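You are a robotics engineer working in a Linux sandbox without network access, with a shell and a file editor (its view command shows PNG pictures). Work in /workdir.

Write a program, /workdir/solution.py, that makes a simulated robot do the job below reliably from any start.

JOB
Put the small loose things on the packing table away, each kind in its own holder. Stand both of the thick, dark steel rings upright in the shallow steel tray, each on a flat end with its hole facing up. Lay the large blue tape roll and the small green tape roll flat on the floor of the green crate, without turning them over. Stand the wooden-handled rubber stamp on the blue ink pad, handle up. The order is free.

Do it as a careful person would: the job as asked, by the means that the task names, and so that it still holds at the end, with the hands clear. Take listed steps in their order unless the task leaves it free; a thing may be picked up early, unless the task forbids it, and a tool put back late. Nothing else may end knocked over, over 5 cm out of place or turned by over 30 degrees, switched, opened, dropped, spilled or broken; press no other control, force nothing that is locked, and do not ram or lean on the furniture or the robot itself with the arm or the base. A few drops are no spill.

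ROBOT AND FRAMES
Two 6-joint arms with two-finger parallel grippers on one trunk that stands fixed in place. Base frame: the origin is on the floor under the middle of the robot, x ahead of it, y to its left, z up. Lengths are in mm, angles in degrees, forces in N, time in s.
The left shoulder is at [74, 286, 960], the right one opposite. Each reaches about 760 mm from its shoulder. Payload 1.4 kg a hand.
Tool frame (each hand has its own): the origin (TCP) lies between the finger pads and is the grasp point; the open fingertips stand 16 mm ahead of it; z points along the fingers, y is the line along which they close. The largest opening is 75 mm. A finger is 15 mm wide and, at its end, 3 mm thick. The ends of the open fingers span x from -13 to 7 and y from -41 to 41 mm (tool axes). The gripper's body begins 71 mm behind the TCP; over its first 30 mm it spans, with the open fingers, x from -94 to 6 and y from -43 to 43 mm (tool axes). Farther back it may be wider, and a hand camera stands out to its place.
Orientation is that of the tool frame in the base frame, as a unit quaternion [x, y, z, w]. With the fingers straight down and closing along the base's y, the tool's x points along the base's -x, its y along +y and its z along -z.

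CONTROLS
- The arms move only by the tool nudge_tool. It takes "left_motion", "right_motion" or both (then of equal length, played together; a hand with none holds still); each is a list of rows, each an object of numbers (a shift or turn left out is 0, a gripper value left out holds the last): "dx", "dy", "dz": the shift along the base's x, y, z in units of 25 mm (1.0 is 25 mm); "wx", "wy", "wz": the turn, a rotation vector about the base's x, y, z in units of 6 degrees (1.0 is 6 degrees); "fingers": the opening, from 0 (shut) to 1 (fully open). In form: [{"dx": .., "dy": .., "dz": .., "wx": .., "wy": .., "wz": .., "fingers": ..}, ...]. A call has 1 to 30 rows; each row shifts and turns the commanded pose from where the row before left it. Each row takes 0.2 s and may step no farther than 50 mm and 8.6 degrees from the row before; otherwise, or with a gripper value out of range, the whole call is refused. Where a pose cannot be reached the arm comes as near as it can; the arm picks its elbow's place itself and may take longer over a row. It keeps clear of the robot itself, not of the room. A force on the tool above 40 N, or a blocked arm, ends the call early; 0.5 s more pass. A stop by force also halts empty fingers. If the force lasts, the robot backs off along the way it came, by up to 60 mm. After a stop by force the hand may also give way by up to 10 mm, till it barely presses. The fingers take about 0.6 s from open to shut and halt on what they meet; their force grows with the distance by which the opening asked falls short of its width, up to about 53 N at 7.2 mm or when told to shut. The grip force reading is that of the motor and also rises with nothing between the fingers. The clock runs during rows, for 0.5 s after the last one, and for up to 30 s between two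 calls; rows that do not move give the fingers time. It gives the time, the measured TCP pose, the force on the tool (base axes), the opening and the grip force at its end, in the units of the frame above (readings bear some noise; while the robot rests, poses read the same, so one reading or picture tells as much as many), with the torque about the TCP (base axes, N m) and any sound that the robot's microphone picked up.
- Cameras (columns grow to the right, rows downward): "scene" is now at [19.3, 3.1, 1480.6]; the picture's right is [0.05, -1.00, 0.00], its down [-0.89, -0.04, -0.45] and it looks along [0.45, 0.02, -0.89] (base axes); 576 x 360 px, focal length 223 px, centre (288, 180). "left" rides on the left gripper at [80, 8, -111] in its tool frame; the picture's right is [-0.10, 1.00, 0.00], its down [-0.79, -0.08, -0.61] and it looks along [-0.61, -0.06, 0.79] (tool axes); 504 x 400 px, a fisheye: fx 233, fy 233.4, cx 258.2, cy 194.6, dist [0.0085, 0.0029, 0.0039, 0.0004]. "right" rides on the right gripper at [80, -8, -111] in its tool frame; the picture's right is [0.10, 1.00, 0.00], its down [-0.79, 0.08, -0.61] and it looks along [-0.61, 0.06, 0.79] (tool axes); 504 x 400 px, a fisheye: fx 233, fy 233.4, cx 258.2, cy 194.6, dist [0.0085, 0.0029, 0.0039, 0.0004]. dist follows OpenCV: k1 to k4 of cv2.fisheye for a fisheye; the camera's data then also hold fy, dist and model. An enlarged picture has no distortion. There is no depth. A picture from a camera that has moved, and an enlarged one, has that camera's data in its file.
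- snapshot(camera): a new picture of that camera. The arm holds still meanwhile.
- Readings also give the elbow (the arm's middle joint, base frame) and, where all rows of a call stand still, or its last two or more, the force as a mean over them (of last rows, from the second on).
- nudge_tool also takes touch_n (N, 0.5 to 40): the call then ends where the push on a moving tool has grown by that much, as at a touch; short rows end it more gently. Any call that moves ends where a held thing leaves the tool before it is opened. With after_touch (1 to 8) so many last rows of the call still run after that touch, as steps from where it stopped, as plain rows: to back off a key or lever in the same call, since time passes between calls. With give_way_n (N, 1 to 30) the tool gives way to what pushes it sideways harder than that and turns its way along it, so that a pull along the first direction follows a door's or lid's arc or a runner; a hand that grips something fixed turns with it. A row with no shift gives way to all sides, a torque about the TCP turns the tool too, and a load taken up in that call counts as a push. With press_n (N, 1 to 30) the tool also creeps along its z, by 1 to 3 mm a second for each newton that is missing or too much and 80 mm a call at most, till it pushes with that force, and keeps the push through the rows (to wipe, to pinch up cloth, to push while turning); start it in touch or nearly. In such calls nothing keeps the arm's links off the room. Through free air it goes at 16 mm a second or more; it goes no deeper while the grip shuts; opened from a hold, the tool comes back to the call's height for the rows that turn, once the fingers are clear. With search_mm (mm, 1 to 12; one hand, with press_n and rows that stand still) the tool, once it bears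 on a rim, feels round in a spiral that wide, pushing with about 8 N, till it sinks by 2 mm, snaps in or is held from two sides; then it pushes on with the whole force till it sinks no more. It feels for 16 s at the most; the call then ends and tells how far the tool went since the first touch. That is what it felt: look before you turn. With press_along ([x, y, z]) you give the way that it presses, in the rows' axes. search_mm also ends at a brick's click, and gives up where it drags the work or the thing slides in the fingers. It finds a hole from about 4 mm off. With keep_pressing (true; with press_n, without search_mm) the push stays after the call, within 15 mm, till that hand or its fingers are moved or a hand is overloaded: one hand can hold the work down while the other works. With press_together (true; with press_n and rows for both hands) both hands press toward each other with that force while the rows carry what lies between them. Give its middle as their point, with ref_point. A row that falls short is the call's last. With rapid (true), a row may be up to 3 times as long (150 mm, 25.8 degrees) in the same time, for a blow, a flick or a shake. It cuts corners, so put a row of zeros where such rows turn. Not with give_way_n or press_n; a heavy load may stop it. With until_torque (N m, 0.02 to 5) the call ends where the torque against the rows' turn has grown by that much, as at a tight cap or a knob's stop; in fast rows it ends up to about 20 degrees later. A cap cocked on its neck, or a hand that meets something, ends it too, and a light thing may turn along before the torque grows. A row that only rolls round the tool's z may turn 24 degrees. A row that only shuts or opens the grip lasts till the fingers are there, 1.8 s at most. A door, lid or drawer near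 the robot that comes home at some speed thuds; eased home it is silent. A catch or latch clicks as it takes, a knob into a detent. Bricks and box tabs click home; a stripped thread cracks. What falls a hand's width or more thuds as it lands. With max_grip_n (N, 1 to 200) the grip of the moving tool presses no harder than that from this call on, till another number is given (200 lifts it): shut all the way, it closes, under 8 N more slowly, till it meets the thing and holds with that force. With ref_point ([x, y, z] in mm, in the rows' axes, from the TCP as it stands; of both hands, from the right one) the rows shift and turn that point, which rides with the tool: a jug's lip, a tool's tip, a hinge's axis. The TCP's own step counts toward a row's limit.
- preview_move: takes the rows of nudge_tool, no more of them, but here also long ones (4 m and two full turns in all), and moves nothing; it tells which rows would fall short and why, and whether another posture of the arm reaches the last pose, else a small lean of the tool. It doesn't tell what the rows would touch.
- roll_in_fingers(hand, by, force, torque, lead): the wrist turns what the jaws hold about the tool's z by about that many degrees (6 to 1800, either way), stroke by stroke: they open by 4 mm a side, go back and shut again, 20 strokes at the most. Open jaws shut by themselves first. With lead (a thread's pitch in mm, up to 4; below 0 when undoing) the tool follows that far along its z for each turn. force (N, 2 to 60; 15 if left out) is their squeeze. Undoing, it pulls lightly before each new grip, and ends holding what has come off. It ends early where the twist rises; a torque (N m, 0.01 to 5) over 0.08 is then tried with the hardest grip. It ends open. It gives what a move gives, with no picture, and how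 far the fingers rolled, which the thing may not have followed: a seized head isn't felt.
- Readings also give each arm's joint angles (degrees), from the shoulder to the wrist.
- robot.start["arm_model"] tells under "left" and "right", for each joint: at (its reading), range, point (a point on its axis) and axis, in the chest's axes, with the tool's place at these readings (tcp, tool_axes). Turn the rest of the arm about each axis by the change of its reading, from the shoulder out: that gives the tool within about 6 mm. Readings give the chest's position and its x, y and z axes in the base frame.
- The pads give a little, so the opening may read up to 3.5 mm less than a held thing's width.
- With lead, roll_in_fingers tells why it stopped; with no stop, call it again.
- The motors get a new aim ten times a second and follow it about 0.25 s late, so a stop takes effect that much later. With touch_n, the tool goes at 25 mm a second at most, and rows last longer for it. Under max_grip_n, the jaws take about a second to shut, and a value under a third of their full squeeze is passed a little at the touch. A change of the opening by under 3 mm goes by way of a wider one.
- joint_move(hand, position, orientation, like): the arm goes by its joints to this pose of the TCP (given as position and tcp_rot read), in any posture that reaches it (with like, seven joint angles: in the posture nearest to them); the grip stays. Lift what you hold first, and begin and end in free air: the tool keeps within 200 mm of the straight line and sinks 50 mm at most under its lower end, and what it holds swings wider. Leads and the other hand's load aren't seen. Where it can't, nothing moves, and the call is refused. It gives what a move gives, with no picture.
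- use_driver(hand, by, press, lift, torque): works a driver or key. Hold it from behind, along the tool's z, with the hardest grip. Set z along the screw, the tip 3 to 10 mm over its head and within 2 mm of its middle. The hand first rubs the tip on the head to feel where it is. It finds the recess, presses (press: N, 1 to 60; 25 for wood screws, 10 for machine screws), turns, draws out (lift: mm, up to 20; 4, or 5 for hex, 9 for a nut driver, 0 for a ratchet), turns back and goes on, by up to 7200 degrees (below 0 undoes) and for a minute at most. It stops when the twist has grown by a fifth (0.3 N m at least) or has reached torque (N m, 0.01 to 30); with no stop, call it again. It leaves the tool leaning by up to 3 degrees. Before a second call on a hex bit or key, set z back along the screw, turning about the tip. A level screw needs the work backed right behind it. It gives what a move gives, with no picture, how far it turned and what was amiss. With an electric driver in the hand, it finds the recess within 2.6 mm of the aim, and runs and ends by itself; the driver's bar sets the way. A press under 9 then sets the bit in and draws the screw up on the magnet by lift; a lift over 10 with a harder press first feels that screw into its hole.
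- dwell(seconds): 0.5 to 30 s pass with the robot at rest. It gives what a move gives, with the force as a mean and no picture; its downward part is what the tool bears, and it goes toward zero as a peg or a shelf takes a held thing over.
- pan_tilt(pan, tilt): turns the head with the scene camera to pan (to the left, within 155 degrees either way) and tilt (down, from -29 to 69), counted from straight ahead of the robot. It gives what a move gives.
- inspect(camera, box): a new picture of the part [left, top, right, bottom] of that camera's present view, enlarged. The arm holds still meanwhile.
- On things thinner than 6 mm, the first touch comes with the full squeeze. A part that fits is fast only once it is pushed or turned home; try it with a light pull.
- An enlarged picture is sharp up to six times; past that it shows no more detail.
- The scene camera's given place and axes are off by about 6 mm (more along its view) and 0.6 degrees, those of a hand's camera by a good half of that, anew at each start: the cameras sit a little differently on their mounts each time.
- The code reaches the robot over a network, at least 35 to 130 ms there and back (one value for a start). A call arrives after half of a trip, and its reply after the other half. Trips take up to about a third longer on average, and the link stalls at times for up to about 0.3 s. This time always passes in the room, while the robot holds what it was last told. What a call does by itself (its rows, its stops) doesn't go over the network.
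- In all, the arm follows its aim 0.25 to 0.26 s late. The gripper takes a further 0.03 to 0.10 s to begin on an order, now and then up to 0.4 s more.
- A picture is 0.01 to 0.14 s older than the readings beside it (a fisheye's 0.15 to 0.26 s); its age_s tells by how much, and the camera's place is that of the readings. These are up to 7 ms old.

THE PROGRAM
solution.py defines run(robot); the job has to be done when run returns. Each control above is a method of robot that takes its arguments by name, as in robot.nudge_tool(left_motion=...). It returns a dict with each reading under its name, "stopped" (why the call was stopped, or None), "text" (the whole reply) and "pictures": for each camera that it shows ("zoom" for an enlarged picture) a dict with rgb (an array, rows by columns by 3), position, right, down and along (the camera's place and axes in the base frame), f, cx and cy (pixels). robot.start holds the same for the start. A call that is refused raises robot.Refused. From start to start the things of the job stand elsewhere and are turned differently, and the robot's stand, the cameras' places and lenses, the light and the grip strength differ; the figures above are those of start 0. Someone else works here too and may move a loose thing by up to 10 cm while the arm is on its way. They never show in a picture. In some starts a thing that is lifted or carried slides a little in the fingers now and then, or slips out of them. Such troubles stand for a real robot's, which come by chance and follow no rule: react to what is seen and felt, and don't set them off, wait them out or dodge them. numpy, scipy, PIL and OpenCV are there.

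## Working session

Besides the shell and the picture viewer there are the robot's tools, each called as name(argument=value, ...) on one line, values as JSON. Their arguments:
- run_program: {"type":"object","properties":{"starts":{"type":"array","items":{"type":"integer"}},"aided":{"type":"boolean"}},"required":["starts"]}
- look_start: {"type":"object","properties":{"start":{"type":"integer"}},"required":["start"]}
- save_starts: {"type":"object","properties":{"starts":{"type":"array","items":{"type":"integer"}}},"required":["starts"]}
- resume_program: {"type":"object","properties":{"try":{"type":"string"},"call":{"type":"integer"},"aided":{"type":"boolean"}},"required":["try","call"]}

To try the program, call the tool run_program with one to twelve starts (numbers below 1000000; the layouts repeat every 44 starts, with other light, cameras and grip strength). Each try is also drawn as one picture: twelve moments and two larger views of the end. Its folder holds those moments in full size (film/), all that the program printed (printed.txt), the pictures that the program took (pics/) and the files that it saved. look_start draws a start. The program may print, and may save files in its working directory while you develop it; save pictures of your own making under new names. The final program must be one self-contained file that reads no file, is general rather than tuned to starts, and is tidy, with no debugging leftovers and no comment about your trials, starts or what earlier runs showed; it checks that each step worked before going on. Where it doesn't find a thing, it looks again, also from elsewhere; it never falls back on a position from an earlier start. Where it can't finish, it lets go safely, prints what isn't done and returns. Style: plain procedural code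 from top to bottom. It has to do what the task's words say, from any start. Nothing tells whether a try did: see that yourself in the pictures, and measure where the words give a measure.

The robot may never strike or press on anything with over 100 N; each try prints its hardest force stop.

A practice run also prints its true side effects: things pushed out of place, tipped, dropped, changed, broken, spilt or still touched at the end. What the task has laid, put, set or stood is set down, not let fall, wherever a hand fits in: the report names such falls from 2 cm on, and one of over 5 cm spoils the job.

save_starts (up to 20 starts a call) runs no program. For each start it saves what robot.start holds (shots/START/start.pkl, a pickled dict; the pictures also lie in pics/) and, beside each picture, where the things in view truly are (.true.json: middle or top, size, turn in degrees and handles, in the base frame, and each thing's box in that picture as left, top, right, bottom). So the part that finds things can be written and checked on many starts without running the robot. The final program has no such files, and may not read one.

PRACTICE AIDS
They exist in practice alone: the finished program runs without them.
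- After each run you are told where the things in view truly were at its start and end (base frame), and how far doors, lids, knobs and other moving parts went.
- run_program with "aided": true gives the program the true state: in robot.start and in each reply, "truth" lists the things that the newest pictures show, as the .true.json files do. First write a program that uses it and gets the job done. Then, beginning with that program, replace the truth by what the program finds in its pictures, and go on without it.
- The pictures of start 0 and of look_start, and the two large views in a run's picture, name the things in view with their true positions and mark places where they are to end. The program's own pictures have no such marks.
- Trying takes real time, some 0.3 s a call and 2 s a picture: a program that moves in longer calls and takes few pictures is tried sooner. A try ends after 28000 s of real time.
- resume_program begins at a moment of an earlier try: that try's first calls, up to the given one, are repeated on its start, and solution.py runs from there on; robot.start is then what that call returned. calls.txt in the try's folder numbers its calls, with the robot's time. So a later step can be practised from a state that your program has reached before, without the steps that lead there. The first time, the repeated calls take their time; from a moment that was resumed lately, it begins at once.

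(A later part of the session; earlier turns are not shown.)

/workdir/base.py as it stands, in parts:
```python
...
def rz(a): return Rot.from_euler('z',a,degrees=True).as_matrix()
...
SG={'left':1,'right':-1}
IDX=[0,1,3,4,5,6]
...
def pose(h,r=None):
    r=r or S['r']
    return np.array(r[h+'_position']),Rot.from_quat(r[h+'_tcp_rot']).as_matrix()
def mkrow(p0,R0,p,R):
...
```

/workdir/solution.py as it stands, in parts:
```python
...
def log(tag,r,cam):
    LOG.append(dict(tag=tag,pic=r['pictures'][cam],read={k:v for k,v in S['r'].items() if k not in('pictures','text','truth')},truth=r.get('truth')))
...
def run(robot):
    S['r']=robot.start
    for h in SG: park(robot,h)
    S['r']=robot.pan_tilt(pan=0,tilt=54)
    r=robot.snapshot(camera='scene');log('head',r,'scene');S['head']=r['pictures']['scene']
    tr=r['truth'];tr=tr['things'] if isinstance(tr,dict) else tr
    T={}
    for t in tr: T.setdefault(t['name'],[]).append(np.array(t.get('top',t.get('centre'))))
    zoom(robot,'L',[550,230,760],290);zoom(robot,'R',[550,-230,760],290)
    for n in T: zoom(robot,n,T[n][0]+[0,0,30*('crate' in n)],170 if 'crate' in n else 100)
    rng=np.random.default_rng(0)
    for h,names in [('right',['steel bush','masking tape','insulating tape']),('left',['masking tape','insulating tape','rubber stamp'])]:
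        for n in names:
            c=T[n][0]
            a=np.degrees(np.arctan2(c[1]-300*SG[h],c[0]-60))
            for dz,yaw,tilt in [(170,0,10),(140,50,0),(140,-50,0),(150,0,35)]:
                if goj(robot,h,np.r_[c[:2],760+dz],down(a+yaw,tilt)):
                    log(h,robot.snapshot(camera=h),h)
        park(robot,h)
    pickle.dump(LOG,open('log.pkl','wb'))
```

View /workdir/tmp/g1.png

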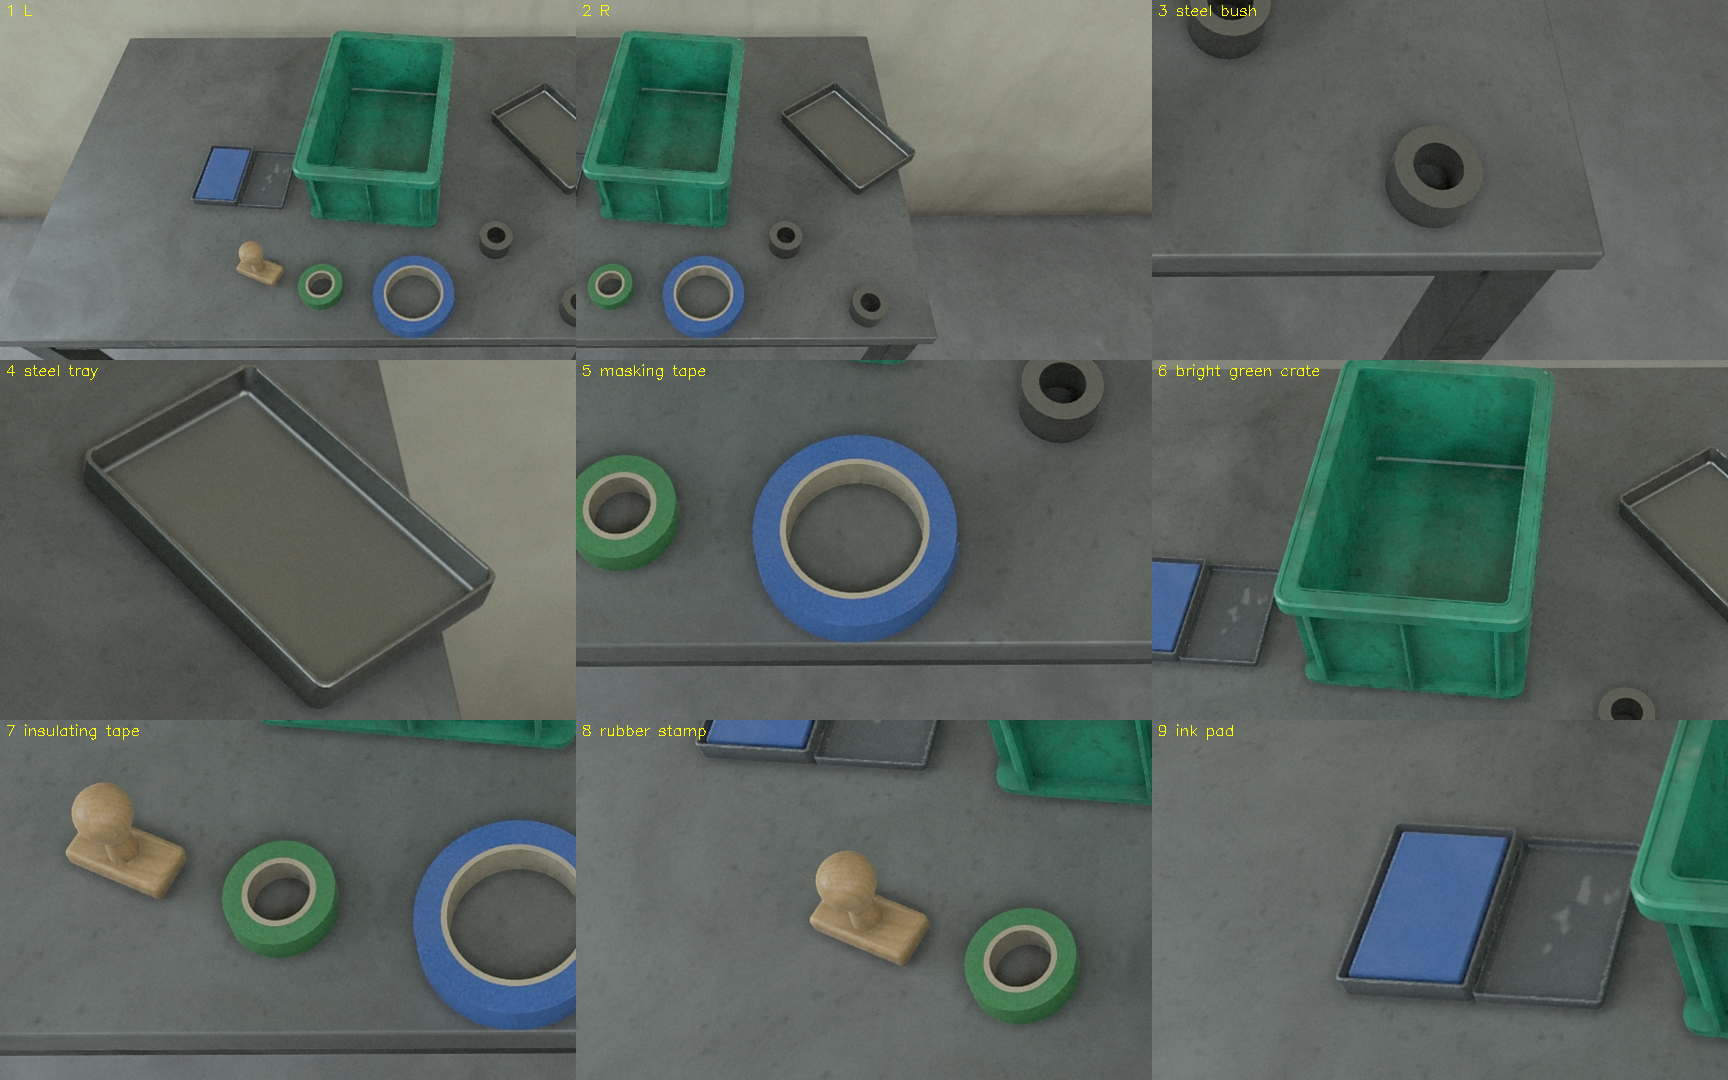

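View /workdir/tmp/g.png

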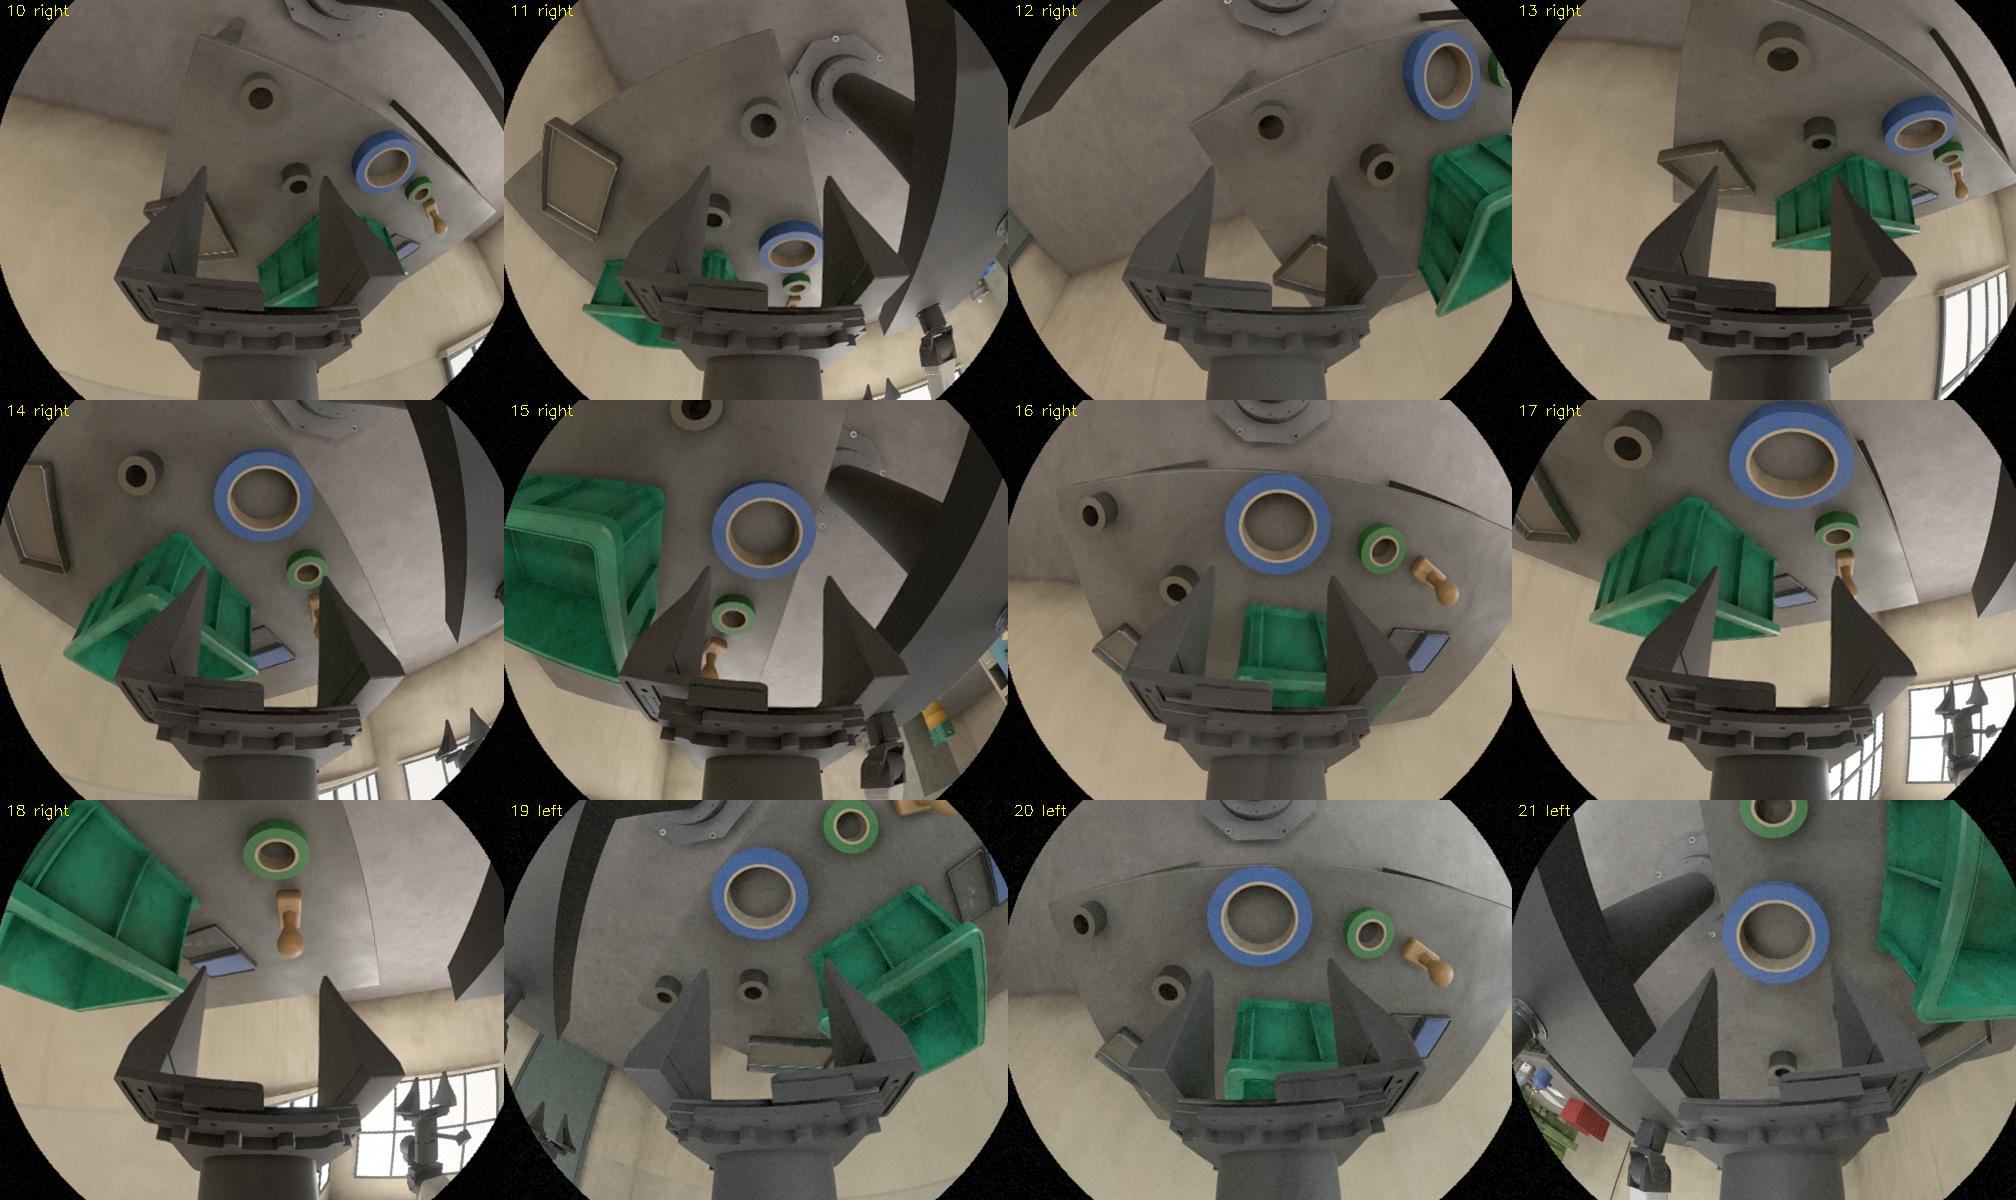

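```bash
cd /workdir; cat > rect.py <<'E'
import pickle,numpy as np,cv2,sys
from base import *
def things(t): return t['things'] if isinstance(t,dict) else t
def rect(pic,c,yaw,z,half,s):
    g=np.arange(-half,half,1/s);X,Y=np.meshgrid(g,-g)
    P=np.stack([X,Y,0*X],-1)@rz(yaw).T+[c[0],c[1],z]-pic['position']
    d=P@pic['along']
    return cv2.remap(pic['rgb'],(pic['cx']+pic['f']*(P@pic['right'])/d).astype('f4'),(pic['cy']+pic['f']*(P@pic['down'])/d).astype('f4'),cv2.INTER_CUBIC)
L=pickle.load(open(sys.argv[1],'rb'))
T={}
for t in things(L[0]['truth']): T.setdefault(t['name'],t)
ims=[]
for i,z,half,st in [(3,780,50,10),(5,775,62.5,10),(7,769,50,10),(8,772,50,10),(8,811,50,10),(9,766,100,10),(4,775,125,20),(4,753,125,20),(6,880,200,20),(6,759,200,20),(6,750,200,20),(9,764,62.5,10)]:
    t=T[L[i]['tag']];s=250/half
    im=rect(L[i]['pic'],t.get('top',t.get('centre')),t['yaw'],z,half,s);im=(255*(im/255.)**0.6).astype(np.uint8)
    for a in range(-200,201,st):
        for b in range(-200,201,st): cv2.circle(im,(int(250+a*s),int(250+b*s)),1,(255,0,0) if a and b else (255,255,0),-1)
    cv2.putText(im,f"z{z} grid{st}",(5,15),0,0.5,(255,255,0));ims.append(im)
cv2.imwrite('tmp/g.png',np.vstack([np.hstack(ims[i:i+4]) for i in range(0,12,4)])[...,::-1])
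E
python3 rect.py runs/006_start11/log.pkl
```

```text
(no output)
```

View /workdir/tmp/g.png

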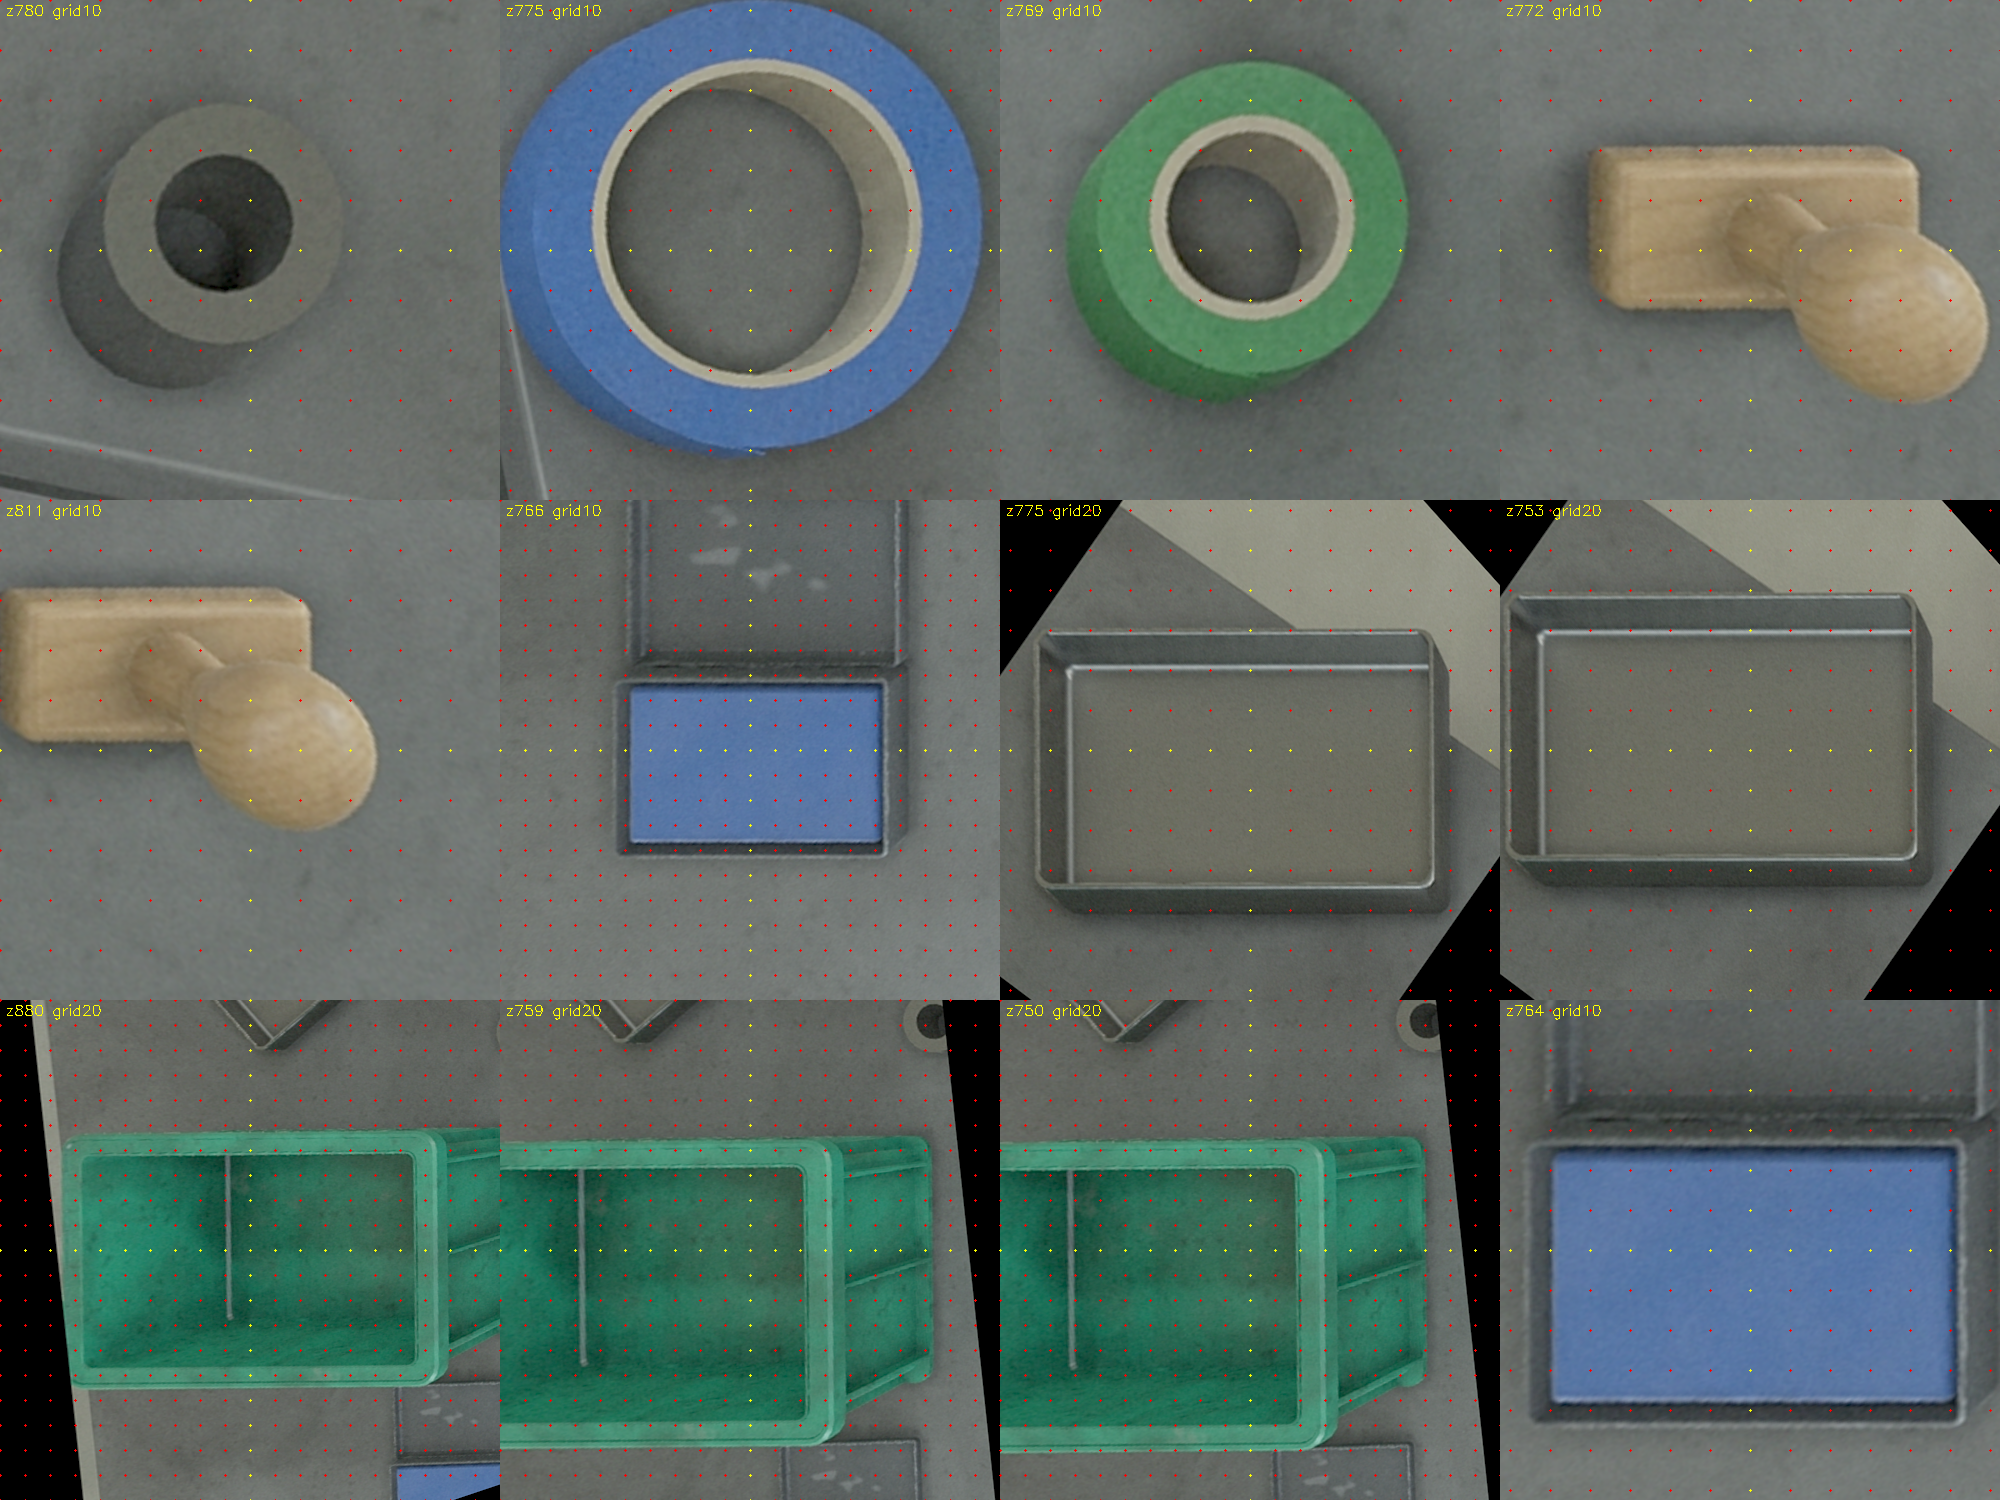

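```bash
cd /workdir; cat > vis0.py <<'E'
import numpy as np, cv2, pickle
from scipy.spatial.transform import Rotation as Rot
from base import rz,rx,ry,fk,ik,SG,IDX,pose
TABLE=750.
BLUE,GREEN,WOOD,LIGHT=range(4)
def unit(v): return v/np.linalg.norm(v,axis=-1,keepdims=True)
def make_view(pic):
    rgb=pic['rgb'].astype(np.float32)
    r,g,b=cv2.split(cv2.GaussianBlur(rgb,(0,0),0.7))
    lum=(r+g+b)/3
    maps=np.stack([(b-r)/45,(g-r)/25,(r-b)/30,np.log(lum+8)/0.25])
    R=Rot.from_matrix(np.array([pic['right'],pic['down'],pic['along']]).T).as_matrix()
    return dict(rgb=rgb,maps=maps,p=np.array(pic['position'],float),R=R,f=np.array([pic['f'],pic.get('fy',pic['f'])]),c=np.array([pic['cx'],pic['cy']])-0.5,dist=pic.get('dist'))
def pix(v,q):
    if v['dist'] is None: return v['c']+v['f']*q[...,:2]/np.maximum(q[...,2:],1e-3)
    r=np.hypot(q[...,0],q[...,1])+1e-9;t=np.arctan2(r,q[...,2]);k=v['dist'];t2=t*t
    return v['c']+v['f']*q[...,:2]*(t*(1+t2*(k[0]+t2*(k[1]+t2*(k[2]+t2*k[3]))))/r)[...,None]
def project(v,P): return pix(v,(P-v['p'])@v['R'])
def circle(r,z,n=48):
    a=np.linspace(0,2*np.pi,n,endpoint=False)
    return np.c_[r*np.cos(a),r*np.sin(a),np.full(n,z)]
def slab(l,w,r,z):
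    c=circle(r,z,16)@rz(11.25).T
    return c+np.sign(c)*[l/2-r,w/2-r,0]
def outline(P,eye):
    z=unit(P.mean(0)-eye);x=unit(np.cross([0.6,0.8,0.01],z));y=np.cross(z,x)
    d=P-eye;uv=np.c_[d@x,d@y]/np.maximum(d@z,1)[:,None]
    return P[cv2.convexHull((1000*uv).astype(np.float32),returnPoints=False)[:,0]]
def along(P,n):
    P=np.vstack([P,P[:1]]);s=np.r_[0,np.cumsum(np.linalg.norm(np.diff(P,axis=0),axis=1))]
    t=(np.arange(n)+.5)/n*s[-1]
    f=lambda t:np.stack([np.interp(t,s,P[:,i]) for i in range(3)],-1)
    return f(t),unit(f(t+.3)-f(t-.3))
def box_hit(eye,P,lo,hi):
    d=P-eye;d=np.where(abs(d)<1e-6,1e-6,d);a=(np.array(lo)-eye)/d;b=(np.array(hi)-eye)/d
    t0=np.minimum(a,b).max(-1);t1=np.maximum(a,b).min(-1)
    return (t0<t1)&(t1>0)&(t0<1)
def near_ray(eye,P,c,r):
    return np.linalg.norm(np.cross(unit(P-eye),c-eye),axis=-1)<r
RINGS={'bush':(24,30,14,LIGHT),'blue':(56,25,41,BLUE),'green':(31,19,20.5,GREEN)}
D=dict(bh=21,b0=3,kr=17,kz=61,cl=299,cw=204,c0=120,fl=290,fw=195,il=266,iw=170,pl=101,pw=63)
def edges(kind,eye):
    out=[]
    def add(P,n,ch,sign,keep=None):
        A,T=along(outline(P,eye),n);k=np.ones(n,bool) if keep is None else keep(A)
        out.append((A[k],sign*T[k],np.full(k.sum(),ch)))
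    if kind in RINGS:
        r,h,m,ch=RINGS[kind]
        body=np.vstack([circle(r,0),circle(r,h)])
        if kind=='bush':
            add(circle(m,h),32,ch,-1)
            add(circle(r,h),32,ch,1,lambda A:((eye-A)*A)[:,:2].sum(1)>0.1*r*eye[2])
            add(body,32,ch,-1,lambda A:A[:,2]<h-3)
        else:
            add(body,48,ch,1);add(circle(m,h),40,ch,-1)
    elif kind=='stamp':
        k=np.array([0,0,D['kz']]);z=unit(k-eye);x=unit(np.cross([.6,.8,.01],z));d=np.linalg.norm(k-eye);r=D['kr']
        ball=k-z*r*r/d+circle(r*np.sqrt(1-(r/d)**2),0)@np.array([x,np.cross(z,x),z])
        neck=lambda A:np.any([near_ray(eye,A,np.array([0,0,h]),10) for h in(25,33,42)],0)
        add(ball,36,WOOD,1,lambda A:~neck(A)&~box_hit(eye,eye+3*(A-eye),[-33,-18,0],[33,18,23]))
        add(np.vstack([slab(62,32,3,D['b0']),slab(62,32,3,D['bh']-2),slab(58,28,3,D['bh'])]),48,WOOD,1,lambda A:~neck(A)&~near_ray(eye,A,k,19))
    elif kind=='pad':
        add(slab(D['pl'],D['pw'],1,14),48,BLUE,1,lambda A:(abs(A+(eye-A)*2.5/(eye[2]-14))[:,:2]<[53.5,34.5]).all(1))
    elif kind=='tray':
        add(np.vstack([slab(200,130,7,1),slab(200,130,7,25)]),72,LIGHT,-1)
        inrim=lambda A:(abs(A+(eye-A)*22/(eye[2]-3))[:,:2]<[97,62]).all(1)
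        add(slab(192,122,5,4),60,LIGHT,1,inrim)
        add(slab(197,127,6,25),60,LIGHT,1,lambda A:(abs(A-(eye-A)*22/(eye[2]-25))[:,:2]<[92,57]).all(1))
    elif kind=='crate':
        rim=np.vstack([slab(D['cl'],D['cw'],16,D['c0']),slab(D['cl']-2,D['cw']-2,16,129)])
        foot=np.vstack([slab(D['fl'],D['fw'],14,1),slab(D['fl'],D['fw'],14,8)])
        far=lambda A:eye+5*(A-eye)
        add(rim,110,GREEN,1,lambda A:~box_hit(eye,far(A),[-147,-100,0],[147,100,110]))
        add(foot,110,GREEN,1,lambda A:~box_hit(eye,far(A),[-152,-105,20],[152,105,132]))
        if eye[2]>170: add(slab(D['il'],D['iw'],8,128),70,LIGHT,-1,lambda A:(abs(A-(eye-A)*15/(eye[2]-128))[:,:2]<[133,85]).all(1))
    return [np.concatenate(x) for x in zip(*out)]
def world_edges(t,eye):
    A,T,ch=edges(t['kind'],(eye-t['p'])@t['R'])
    return A@t['R'].T+t['p'],T@t['R'].T,ch
def sample(maps,ch,uv):
    n,h,w=maps.shape
    x=np.clip(uv[...,0],0,w-1).astype(np.float32);y=(np.clip(uv[...,1],0,h-1)+ch*h).astype(np.float32)
    return cv2.remap(maps.reshape(n*h,w),x.reshape(-1,x.shape[-1]),y.reshape(-1,x.shape[-1]),cv2.INTER_LINEAR).reshape(x.shape)
def normals(v,A,T):
    uv=project(v,A);d=unit(project(v,A+T)-uv)
    return uv,np.stack([-d[...,1],d[...,0]],-1)
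def hand_mask(v,h,opening):
    m=np.zeros(v['rgb'].shape[:2],np.uint8)
    cam=np.array([80,8*SG[h],-111.]);s=SG[h]
    R=Rot.from_matrix(np.array([[-.1*s,1,0],[-.79,-.08*s,-.61],[-.61,-.06*s,.79]]).T).as_matrix()
    o=opening/2
    parts=[[[x,y*s,z] for x,y,z in[(7,o,16),(-13,o,16),(7,o+3,16),(9,o,-62),(9,o+27,-62),(9,o+27,-48),(-94,o,-56),(-94,o+27,-56)]] for s in(1,-1)]
    parts.append([[x,y,z] for x in(9,-94) for y in(-o-27,o+27) for z in(-60,-200)])
    for P in parts:
        P=np.array(P,float);P=(P[:,None,None]+(P[None,:,None]-P[:,None,None])*np.linspace(0,1,6)[:,None]).reshape(-1,3)
        cv2.fillConvexPoly(m,cv2.convexHull(pix(v,(P-cam)@R).astype(np.int32)),1)
    m[v['rgb'].shape[0]*4//5:]=1
    yy,xx=np.indices(m.shape);m[np.hypot(xx-v['c'][0],yy-v['c'][1])>255]=1
    return cv2.dilate(m,np.ones((13,13),np.uint8))
def visible(v,things):
    out=[]
    for i,t in enumerate(things):
        A,T,ch=world_edges(t,v['p']);uv=project(v,A);h,w=v['rgb'].shape[:2]
        k=(uv>3).all(1)&(uv<[w-4,h-4]).all(1)
        if 'mask' in v: k[k]=v['mask'][uv[k,1].astype(int),uv[k,0].astype(int)]==0
        for o in things:
            if o is t: continue
            r={'crate':(150,102,130),'blue':(54,54,25),'green':(30,30,19),'bush':(23,23,30),'stamp':(25,17,78),'tray':(100,65,25)}.get(o['kind'])
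            if r: k&=~box_hit((v['p']-o['p'])@o['R'],(A-o['p'])@o['R'],[-r[0],-r[1],0],r)
        out.append((A[k],T[k],ch[k],np.full(k.sum(),i)))
    return [np.concatenate(x) for x in zip(*out)]
def find_edges(v,A,T,ch,reach):
    uv,n=normals(v,A,T);s=np.arange(-reach-1,reach+1.01,.5)
    prof=sample(v['maps'],ch[:,None],uv[:,None]+s[:,None]*n[:,None])
    g=prof[:,4:]-prof[:,:-4];s=s[2:-2]
    i=np.clip((g*(1-.4*(s/reach)**2)).argmax(1),1,len(s)-2);k=np.arange(len(i))
    a,b,c=g[k,i-1],g[k,i],g[k,i+1]
    return s[i]+.5*np.clip(.5*(a-c)/np.minimum(a-2*b+c,-1e-6),-1,1),b,uv,n
def register(v,things,sp=12,sr=5,rng=8):
    p0,R0=v['p'].copy(),v['R'].copy()
    A,T,ch,ix=visible(v,things)
    g=np.arange(-rng,rng+.1,1.)
    W=np.stack(np.meshgrid(g,g,np.arange(-rng,rng+.1,2.)),-1).reshape(-1,3)
    Rs=Rot.from_rotvec(np.radians(W)).as_matrix()
    uv,n=normals(v,A[::2],T[::2]);U=pix(v,((A[::2]-p0)@R0)@Rs)
    bl=np.stack([cv2.GaussianBlur(m,(0,0),1.5) for m in v['maps']])
    sc=np.clip(sample(bl,ch[::2],U+3*n)-sample(bl,ch[::2],U-3*n),-.3,1).mean(1)
    v['R']=R0@Rs[sc.argmax()]
    for reach in(9,9,7,5,4,3,2,2):
        A,T,ch,ix=visible(v,things)
        e,g,uv,n=find_edges(v,A,T,ch,reach)
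        J=np.stack([((project(v,A+d)-uv)*n).sum(1) for d in list(-np.eye(3))+[-np.cross(a,A-v['p'])*np.pi/180 for a in np.eye(3)*.1]],1);J[:,3:]*=10
        x0=np.r_[v['p']-p0,np.degrees(Rot.from_matrix(v['R']@R0.T).as_rotvec())]
        Pi=np.diag(1/np.array([sp]*3+[sr]*3)**2.);x=np.zeros(6)
        for _ in range(4):
            w=np.clip(g/.6,0,1)**2/(1+((e-J@x)/(reach/3))**2)**2/4
            H=J.T@(w[:,None]*J)+Pi
            x=np.linalg.solve(H,J.T@(w*e)-Pi@x0)
        v['p']=v['p']+x[:3];v['R']=Rot.from_rotvec(np.radians(x[3:])).as_matrix()@v['R']
    good=(g>.25)&(abs(e)<1)
    return good,ix,np.linalg.inv(H)
NAMES={'steel bush':'bush','masking tape':'blue','insulating tape':'green','rubber stamp':'stamp','ink pad':'pad','steel tray':'tray','bright green crate':'crate'}
def truth_things(tr):
    out=[]
    for t in (tr['things'] if isinstance(tr,dict) else tr):
        k=NAMES[t['name']]
        if k=='pad' and 'top' not in t: continue
        p=np.r_[t.get('top',t.get('centre'))[:2],TABLE]
        if not any(o['kind']==k and np.linalg.norm(o['p']-p)<5 for o in out): out.append(dict(kind=k,p=p,R=rz(t['yaw'])))
    return out
def draw(v,things,s=2):
    im=cv2.resize((255*(v['rgb']/255)**.7).astype(np.uint8),None,fx=s,fy=s,interpolation=cv2.INTER_CUBIC)
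    A,T,ch,ix=visible(v,things);e,g,uv,n=find_edges(v,A,T,ch,2)
    for u,ee,gg in zip(uv,e,g): cv2.circle(im,tuple(int(x) for x in (u+.5)*s),1,(255,255,0) if gg>.25 and abs(ee)<1 else (255,0,0),-1)
    return im
def sheet(ims,nc,fn='tmp/g.png'):
    h=max(i.shape[0] for i in ims);w=max(i.shape[1] for i in ims)
    ims=[np.pad(i,((0,h-i.shape[0]),(0,w-i.shape[1]),(0,0))) for i in ims]
    while len(ims)%nc: ims.append(ims[0]*0)
    cv2.imwrite(fn,np.vstack([np.hstack(ims[i:i+nc]) for i in range(0,len(ims),nc)])[...,::-1])
E
cat > t1.py <<'E'
from vis0 import *
import sys
np.set_printoptions(precision=1,suppress=True,linewidth=200)
OUT={}
for s in [0,14,11]:
    L=pickle.load(open(f'runs/006_start{s}/log.pkl','rb'));th=truth_things(L[0]['truth']);ims=[];OUT[s]=[]
    for i,l in enumerate(L[1:],1):
        v=make_view(l['pic']);h=l['tag'];p0,R0=v['p'].copy(),v['R'].copy()
        if h in SG: v['mask']=hand_mask(v,h,75);good,ix,C=register(v,th)
        elif i<3: good,ix,C=register(v,th,8,1,2)
        else: continue
        dR=v['R']@R0.T;w=np.degrees(Rot.from_matrix(dR).as_rotvec())
        if h in SG:
            p,R=pose(h,l['read']);tcp=v['p']+dR@(p-p0)
            print(s,i,h,f'{good.mean():.2f}',len(good),'tcp err',tcp-p,'rot',w,'rot(tool)',w@R,'sd',np.sqrt(np.diag(C)),np.array(l['read'][h+'_joint angles'])[IDX])
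            OUT[s].append((h,np.array(l['read'][h+'_joint angles'])[IDX],p0,R0,v['p'],v['R'],C,good.mean(),p,R))
        else: print(s,i,h,good.mean(),v['p']-p0,w)
        ims.append(draw(v,th))
    sheet(ims[:6],2,f'tmp/a{s}.png')
pickle.dump(OUT,open('tmp/poses.pkl','wb'))
E
python3 t1.py
```

```text
0 1 L 0.8727810650887574 [ 4.9 -0.7 -1.7] [ 0.5  0.4 -0.2]
0 2 R 0.7276923076923076 [ 5.6 -2.6 -3.1] [ 0.6  0.4 -0.1]
0 10 right 0.48 263 tcp err [-0.5  0.4  8.8] rot [-2.4 -3.6  0.7] rot(tool) [ 1.2 -3.9 -1.6] sd [0.9 1.4 1.3 0.2 0.3 0.3] [-8.2 28.9 87.  29.5 89.7  0.5]
0 11 right 0.69 516 tcp err [ 5.6  8.4 -0.1] rot [-0.9 -2.7  0.9] rot(tool) [ 1.6 -2.2 -1.2] sd [1.2 1.4 0.9 0.2 0.3 0.1] [19.8 28.2 81.3 60.5 89.8 -0.5]
0 12 right 0.83 212 tcp err [-0.5  7.6 -1.7] rot [-0.2 -4.2  0.7] rot(tool) [ 4.  -1.3 -0.7] sd [1.2 1.6 1.3 0.3 0.2 0.2] [ 24.7  34.2  76.2  68.4  89.7 -45.2]
0 13 right 0.85 318 tcp err [ 3.9  3.3 -4. ] rot [ 0.2 -3.7  1.5] rot(tool) [-1.9 -3.1 -1.5] sd [1.3 1.4 0.9 0.3 0.3 0.1] [15.9 35.1 76.9 67.8 89.5 44.8]
0 14 right 0.62 478 tcp err [0.5 6.2 7.8] rot [-0.5 -4.1 -0.1] rot(tool) [ 1.6 -3.6 -1. ] sd [0.6 0.8 0.8 0.1 0.2 0.1] [ 20.4   8.6 116.6  20.7  89.9   0.9]
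0 15 right 0.76 350 tcp err [-0.1 11.2 -0. ] rot [ 0.8 -3.9  1.1] rot(tool) [ 1.6 -3.6 -1.4] sd [0.7 1.4 1.1 0.2 0.2 0.2] [38.3 32.7 72.3 64.  90.2 -0.4]
0 16 right 0.79 243 tcp err [-1.4  8.2 -2. ] rot [ 2.2 -3.7  1.4] rot(tool) [ 3.6 -2.3 -1.4] sd [1.5 2.1 1.6 0.5 0.4 0.2] [ 41.9  41.8  65.3  72.8  90.2 -45.5]
0 17 right 0.67 388 tcp err [ 4.6  9.9 -3.5] rot [ 0.5 -2.5  1.5] rot(tool) [-1.  -2.4 -1.5] sd [1.6 1.1 1.  0.2 0.4 0.1] [33.8 42.5 66.1 71.9 89.6 44.9]
0 18 right 0.75 321 tcp err [-0.5  9.2  7.2] rot [ 0.6 -4.   0.3] rot(tool) [ 1.4 -3.5 -1.4] sd [0.5 1.2 1.  0.2 0.2 0.2] [ 37.4  13.1 110.   22.1  89.4   0.5]
0 19 left 0.78 352 tcp err [-3.9  4.   1.9] rot [-1.1 -0.5 -2.4] rot(tool) [ 1.7 -1.2  1.8] sd [0.6 0.9 0.9 0.2 0.2 0.2] [51.3 53.9 44.8 45.8 89.5 -0.5]
0 20 left 0.90 250 tcp err [-2.7 -0.5  3.6] rot [-1.7  0.2 -1.7] rot(tool) [ 1.5 -1.1  1.5] sd [1.7 1.2 2.1 0.2 0.4 0.2] [46.1 54.8 36.5 79.4 89.9 -0.3]
0 21 left 0.85 427 tcp err [-3.5  3.3  4.5] rot [-1.3 -0.6 -2.2] rot(tool) [ 1.7 -1.4  1.5] sd [0.9 0.7 1.5 0.2 0.2 0.1] [46.2 25.3 93.8 26.2 90.1  0.4]
0 22 left 0.84 295 tcp err [-2.2  0.4  6.4] rot [-1.5 -0.  -1.7] rot(tool) [ 1.6 -0.8  1.5] sd [1.4 1.2 1.8 0.2 0.3 0.2] [30.6 23.8 86.6 59.7 90.2  0.2]
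0 23 left 0.82 403 tcp err [-4.4 -2.   3.7] rot [-2.6 -1.1 -1.4] rot(tool) [ 2.8 -0.2  1.4] sd [1.3 1.1 1.7 0.2 0.2 0.2] [26.2 31.5 80.8 66.9 90.5 44.9]
0 24 left 0.88 244 tcp err [ 0.7 -1.2  6.2] rot [-1.6  0.2 -0.9] rot(tool) [ 0.5 -1.6  0.9] sd [1.4 1.4 1.6 0.2 0.2 0.2] [ 35.4  31.7  81.4  66.3  90.4 -44. ]
0 25 left 0.82 475 tcp err [-7.6  2.4  6.5] rot [-0.9 -1.1 -2.2] rot(tool) [ 1.4 -1.4  1.7] sd [0.8 1.  1.3 0.1 0.2 0.1] [ 30.6   5.8 120.5  19.5  89.2  -1. ]
14 1 L 0.8242894056847545 [-3.1 -2.5 -0. ] [ 0.   0.4 -0.1]
14 2 R 0.7945945945945946 [-0.9 -2.9  2.6] [ 0.1  0.6 -0.2]
14 10 right 0.70 433 tcp err [3.  2.3 1.5] rot [-0.6  1.   2.3] rot(tool) [ 0.3  1.  -2.4] sd [1.4 1.2 2.2 0.2 0.3 0.1] [-5.6 29.5 77.1 63.2 89.8  0.7]
14 11 right 0.56 151 tcp err [1.9 7.3 4.5] rot [-1.1  1.2  1.5] rot(tool) [-0.   1.6 -1.5] sd [3.5 3.4 3.8 0.7 0.8 0.3] [ -1.6  38.3  71.2  70.1  90.  -45.1]
14 12 right 0.62 208 tcp err [4.3 3.  4.2] rot [-1.2  1.9  2.7] rot(tool) [ 2.3  0.2 -2.7] sd [1.7 2.3 2.  0.5 0.4 0.2] [-9.8 38.6 71.1 70.  89.8 44.8]
14 13 right 0.61 371 tcp err [1.6 2.7 3.8] rot [-1.9  1.8  1.6] rot(tool) [ 0.8  1.6 -2.4] sd [0.8 1.1 1.5 0.2 0.2 0.2] [ -6.2  11.2 113.7  21.2  90.1   0.7]
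14 14 right 0.77 299 tcp err [ 2.1  2.4 -0.1] rot [-1.3  0.3  2.3] rot(tool) [ 0.5  0.9 -2.4] sd [1.6 1.6 1.7 0.3 0.4 0.1] [27.4 57.5 28.3 83.1 90.  -0.4]
14 15 right 0.69 386 tcp err [ 2.4  1.5 -0.7] rot [-2.  -0.4  1.8] rot(tool) [ 0.7  0.6 -2.6] sd [0.6 0.8 1.2 0.2 0.2 0.1] [27.6 27.6 91.7 27.  90.  -0.3]
14 16 left 0.81 337 tcp err [ 6.2  0.9 -7.1] rot [0.5 1.5 1.2] rot(tool) [-0.2  1.5 -1.4] sd [0.8 0.8 1.2 0.2 0.2 0.2] [40.8 46.9 57.5 39.8 89.3 -0.1]
14 17 left 0.73 363 tcp err [ 5.9  0.  -4.1] rot [-0.1  1.4  1.3] rot(tool) [-0.2  1.2 -1.4] sd [0.6 0.6 1.  0.2 0.2 0.1] [18.8 37.6 77.  31.6 89.8 -0.5]
14 18 left 0.75 281 tcp err [ 5.4  0.2 -2.5] rot [-0.7  1.1  1. ] rot(tool) [-0.   1.2 -1.2] sd [1.2 1.  1.  0.2 0.2 0.3] [-1.2 27.6 89.5 27.7 90.4  0. ]
11 1 L 0.802491103202847 [-0.4 -9.6  0.1] [ 0.4  0.2 -0.3]
11 2 R 0.7564102564102564 [ 3.4 -6.1  0.9] [ 0.2  0.5 -0.4]
11 10 right 0.79 406 tcp err [ 1.3 -8.1 -2.9] rot [ 1.   3.7 -1.4] rot(tool) [-1.8  3.2  1.8] sd [1.8 1.4 2.5 0.3 0.4 0.2] [ 18.6   3.6 110.8  55.2  89.5   0. ]
11 11 right 0.68 227 tcp err [ 4.9 -8.1 -0.2] rot [ 0.5  3.3 -1.7] rot(tool) [-3.3  0.8  1.7] sd [1.7 1.8 2.6 0.4 0.4 0.2] [ 25.   11.6 110.1  57.6  89.9 -43.9]
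11 12 right 0.84 288 tcp err [-4.6  0.3  5.6] rot [-0.2  3.  -1.8] rot(tool) [1.6 2.5 1.8] sd [1.2 2.6 1.7 0.5 0.2 0.2] [ 13.   12.1 109.6  58.3  90.   42.9]
11 13 right 0.72 521 tcp err [ 1.9 -8.3 -7.5] rot [ 0.8  3.8 -0.7] rot(tool) [-1.2  3.4  1.7] sd [0.9 0.8 1.6 0.2 0.2 0.1] [ 18.4 -15.8 138.1  23.2  89.9   0.6]
11 14 right 0.79 305 tcp err [  7.1 -13.7  -5.6] rot [-1.6  3.3 -1.4] rot(tool) [-1.1  3.4  1.7] sd [1.5 2.1 1.4 0.4 0.3 0.2] [48.4 36.6 66.4 66.3 89.6 -0.1]
11 15 right 0.88 244 tcp err [  9.4 -12.7  -6.1] rot [-1.1  2.7 -1.6] rot(tool) [-2.8  0.8  1.6] sd [1.3 1.5 1.3 0.4 0.3 0.2] [ 51.8  44.7  60.6  74.2  90.1 -45.8]
11 16 right 0.82 356 tcp err [  0.6 -12.4  -2.7] rot [-1.2  2.9 -1.5] rot(tool) [1.3 2.9 1.5] sd [2.  1.3 1.  0.2 0.5 0.1] [44.  45.6 59.5 74.9 89.5 44.7]
11 17 right 0.76 425 tcp err [  6.9 -15.3 -10.7] rot [-1.4  3.1 -0.6] rot(tool) [-0.7  3.1  1.2] sd [0.7 0.8 0.9 0.2 0.2 0.1] [ 47.7  16.7 106.3  23.   90.2   0.8]
11 18 right 0.70 249 tcp err [  9.7 -16.5 -13.5] rot [-2.   2.7 -0.8] rot(tool) [-0.4  3.2  1.3] sd [1.1 1.3 0.9 0.3 0.2 0.3] [56.2 38.8 71.7 32.9 89.8  0.3]
11 19 left 0.85 368 tcp err [ 2.1  8.5 -4.8] rot [ 1.4  3.7 -0.2] rot(tool) [ 1.6  3.6 -0.1] sd [0.9 1.5 1.1 0.3 0.2 0.1] [44.1 29.2 76.9 63.4 89.6 -0.2]
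11 20 left 0.83 398 tcp err [ 3.9  7.6 -1.8] rot [ 0.9  3.1 -0. ] rot(tool) [-1.2  3.  -0. ] sd [1.8 1.1 0.9 0.2 0.4 0.1] [39.9 37.4 72.5 69.7 89.9 45. ]
11 21 left 0.82 228 tcp err [ 2.6 10.2 -4.7] rot [1.9 4.  0.6] rot(tool) [ 4.1  1.7 -0.5] sd [1.2 1.3 0.9 0.3 0.3 0.2] [ 48.1  38.   73.9  68.6  90.4 -45.2]
11 22 left 0.76 370 tcp err [  1.7   8.  -10. ] rot [ 1.8  3.3 -1.3] rot(tool) [1.6 3.6 0.5] sd [0.6 0.8 0.9 0.1 0.2 0.1] [ 44.9  10.1 113.7  21.8  90.9  -0.3]
11 23 left 0.83 388 tcp err [ 0.5  2.8 -1.6] rot [ 0.1  3.6 -0.4] rot(tool) [1.6 3.3 0.1] sd [1.9 1.2 1.5 0.2 0.4 0.1] [26.  14.3 98.1 56.4 90.1 -0.2]
11 24 left 0.78 395 tcp err [ 3.9  4.  -1.2] rot [-1.   3.1 -0.2] rot(tool) [-0.3  3.3  0.2] sd [1.2 1.4 1.  0.3 0.3 0.1] [20.6 22.6 95.6 61.6 89.8 44.7]
11 25 left 0.87 246 tcp err [-1.   5.5 -3.2] rot [-0.   3.7  0.6] rot(tool) [ 3.6  1.  -0.5] sd [1.2 1.2 1.2 0.3 0.2 0.2] [ 31.   23.5  94.7  61.7  90.4 -44. ]
11 26 left 0.78 469 tcp err [-0.   3.4 -7.4] rot [ 0.5  3.5 -1.2] rot(tool) [1.6 3.4 0.4] sd [0.8 0.6 1.1 0.1 0.2 0.1] [ 26.5  -3.6 128.9  20.3  90.4  -0.4]
11 27 left 0.85 461 tcp err [ 0.5 -0.6 -0.6] rot [-1.2  3.3 -0.5] rot(tool) [1.9 3.  0.1] sd [1.8 0.9 1.3 0.2 0.4 0.1] [10.1 13.7 98.7 56.6 89.8  0.2]
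11 28 left 0.80 254 tcp err [2.9 0.9 2. ] rot [-1.8  2.7  0.1] rot(tool) [-0.4  3.2 -0.1] sd [1.  1.5 1.  0.3 0.2 0.2] [ 4.  22.6 95.8 61.7 89.8 44.5]
11 29 left 0.82 173 tcp err [ 0.2 -0.4 -0.2] rot [-0.3  3.9  0.4] rot(tool) [ 3.5  1.7 -0.4] sd [2.6 2.9 1.7 0.5 0.5 0.3] [ 14.8  23.1  95.5  61.4  90.2 -44. ]
11 30 left 0.76 450 tcp err [ 0.1 -0.9 -6.6] rot [-0.8  3.3 -1.2] rot(tool) [1.9 3.1 0.2] sd [0.8 0.7 1.  0.1 0.2 0.1] [ 10.1  -3.7 128.8  20.6  90.1  -0.9]
```

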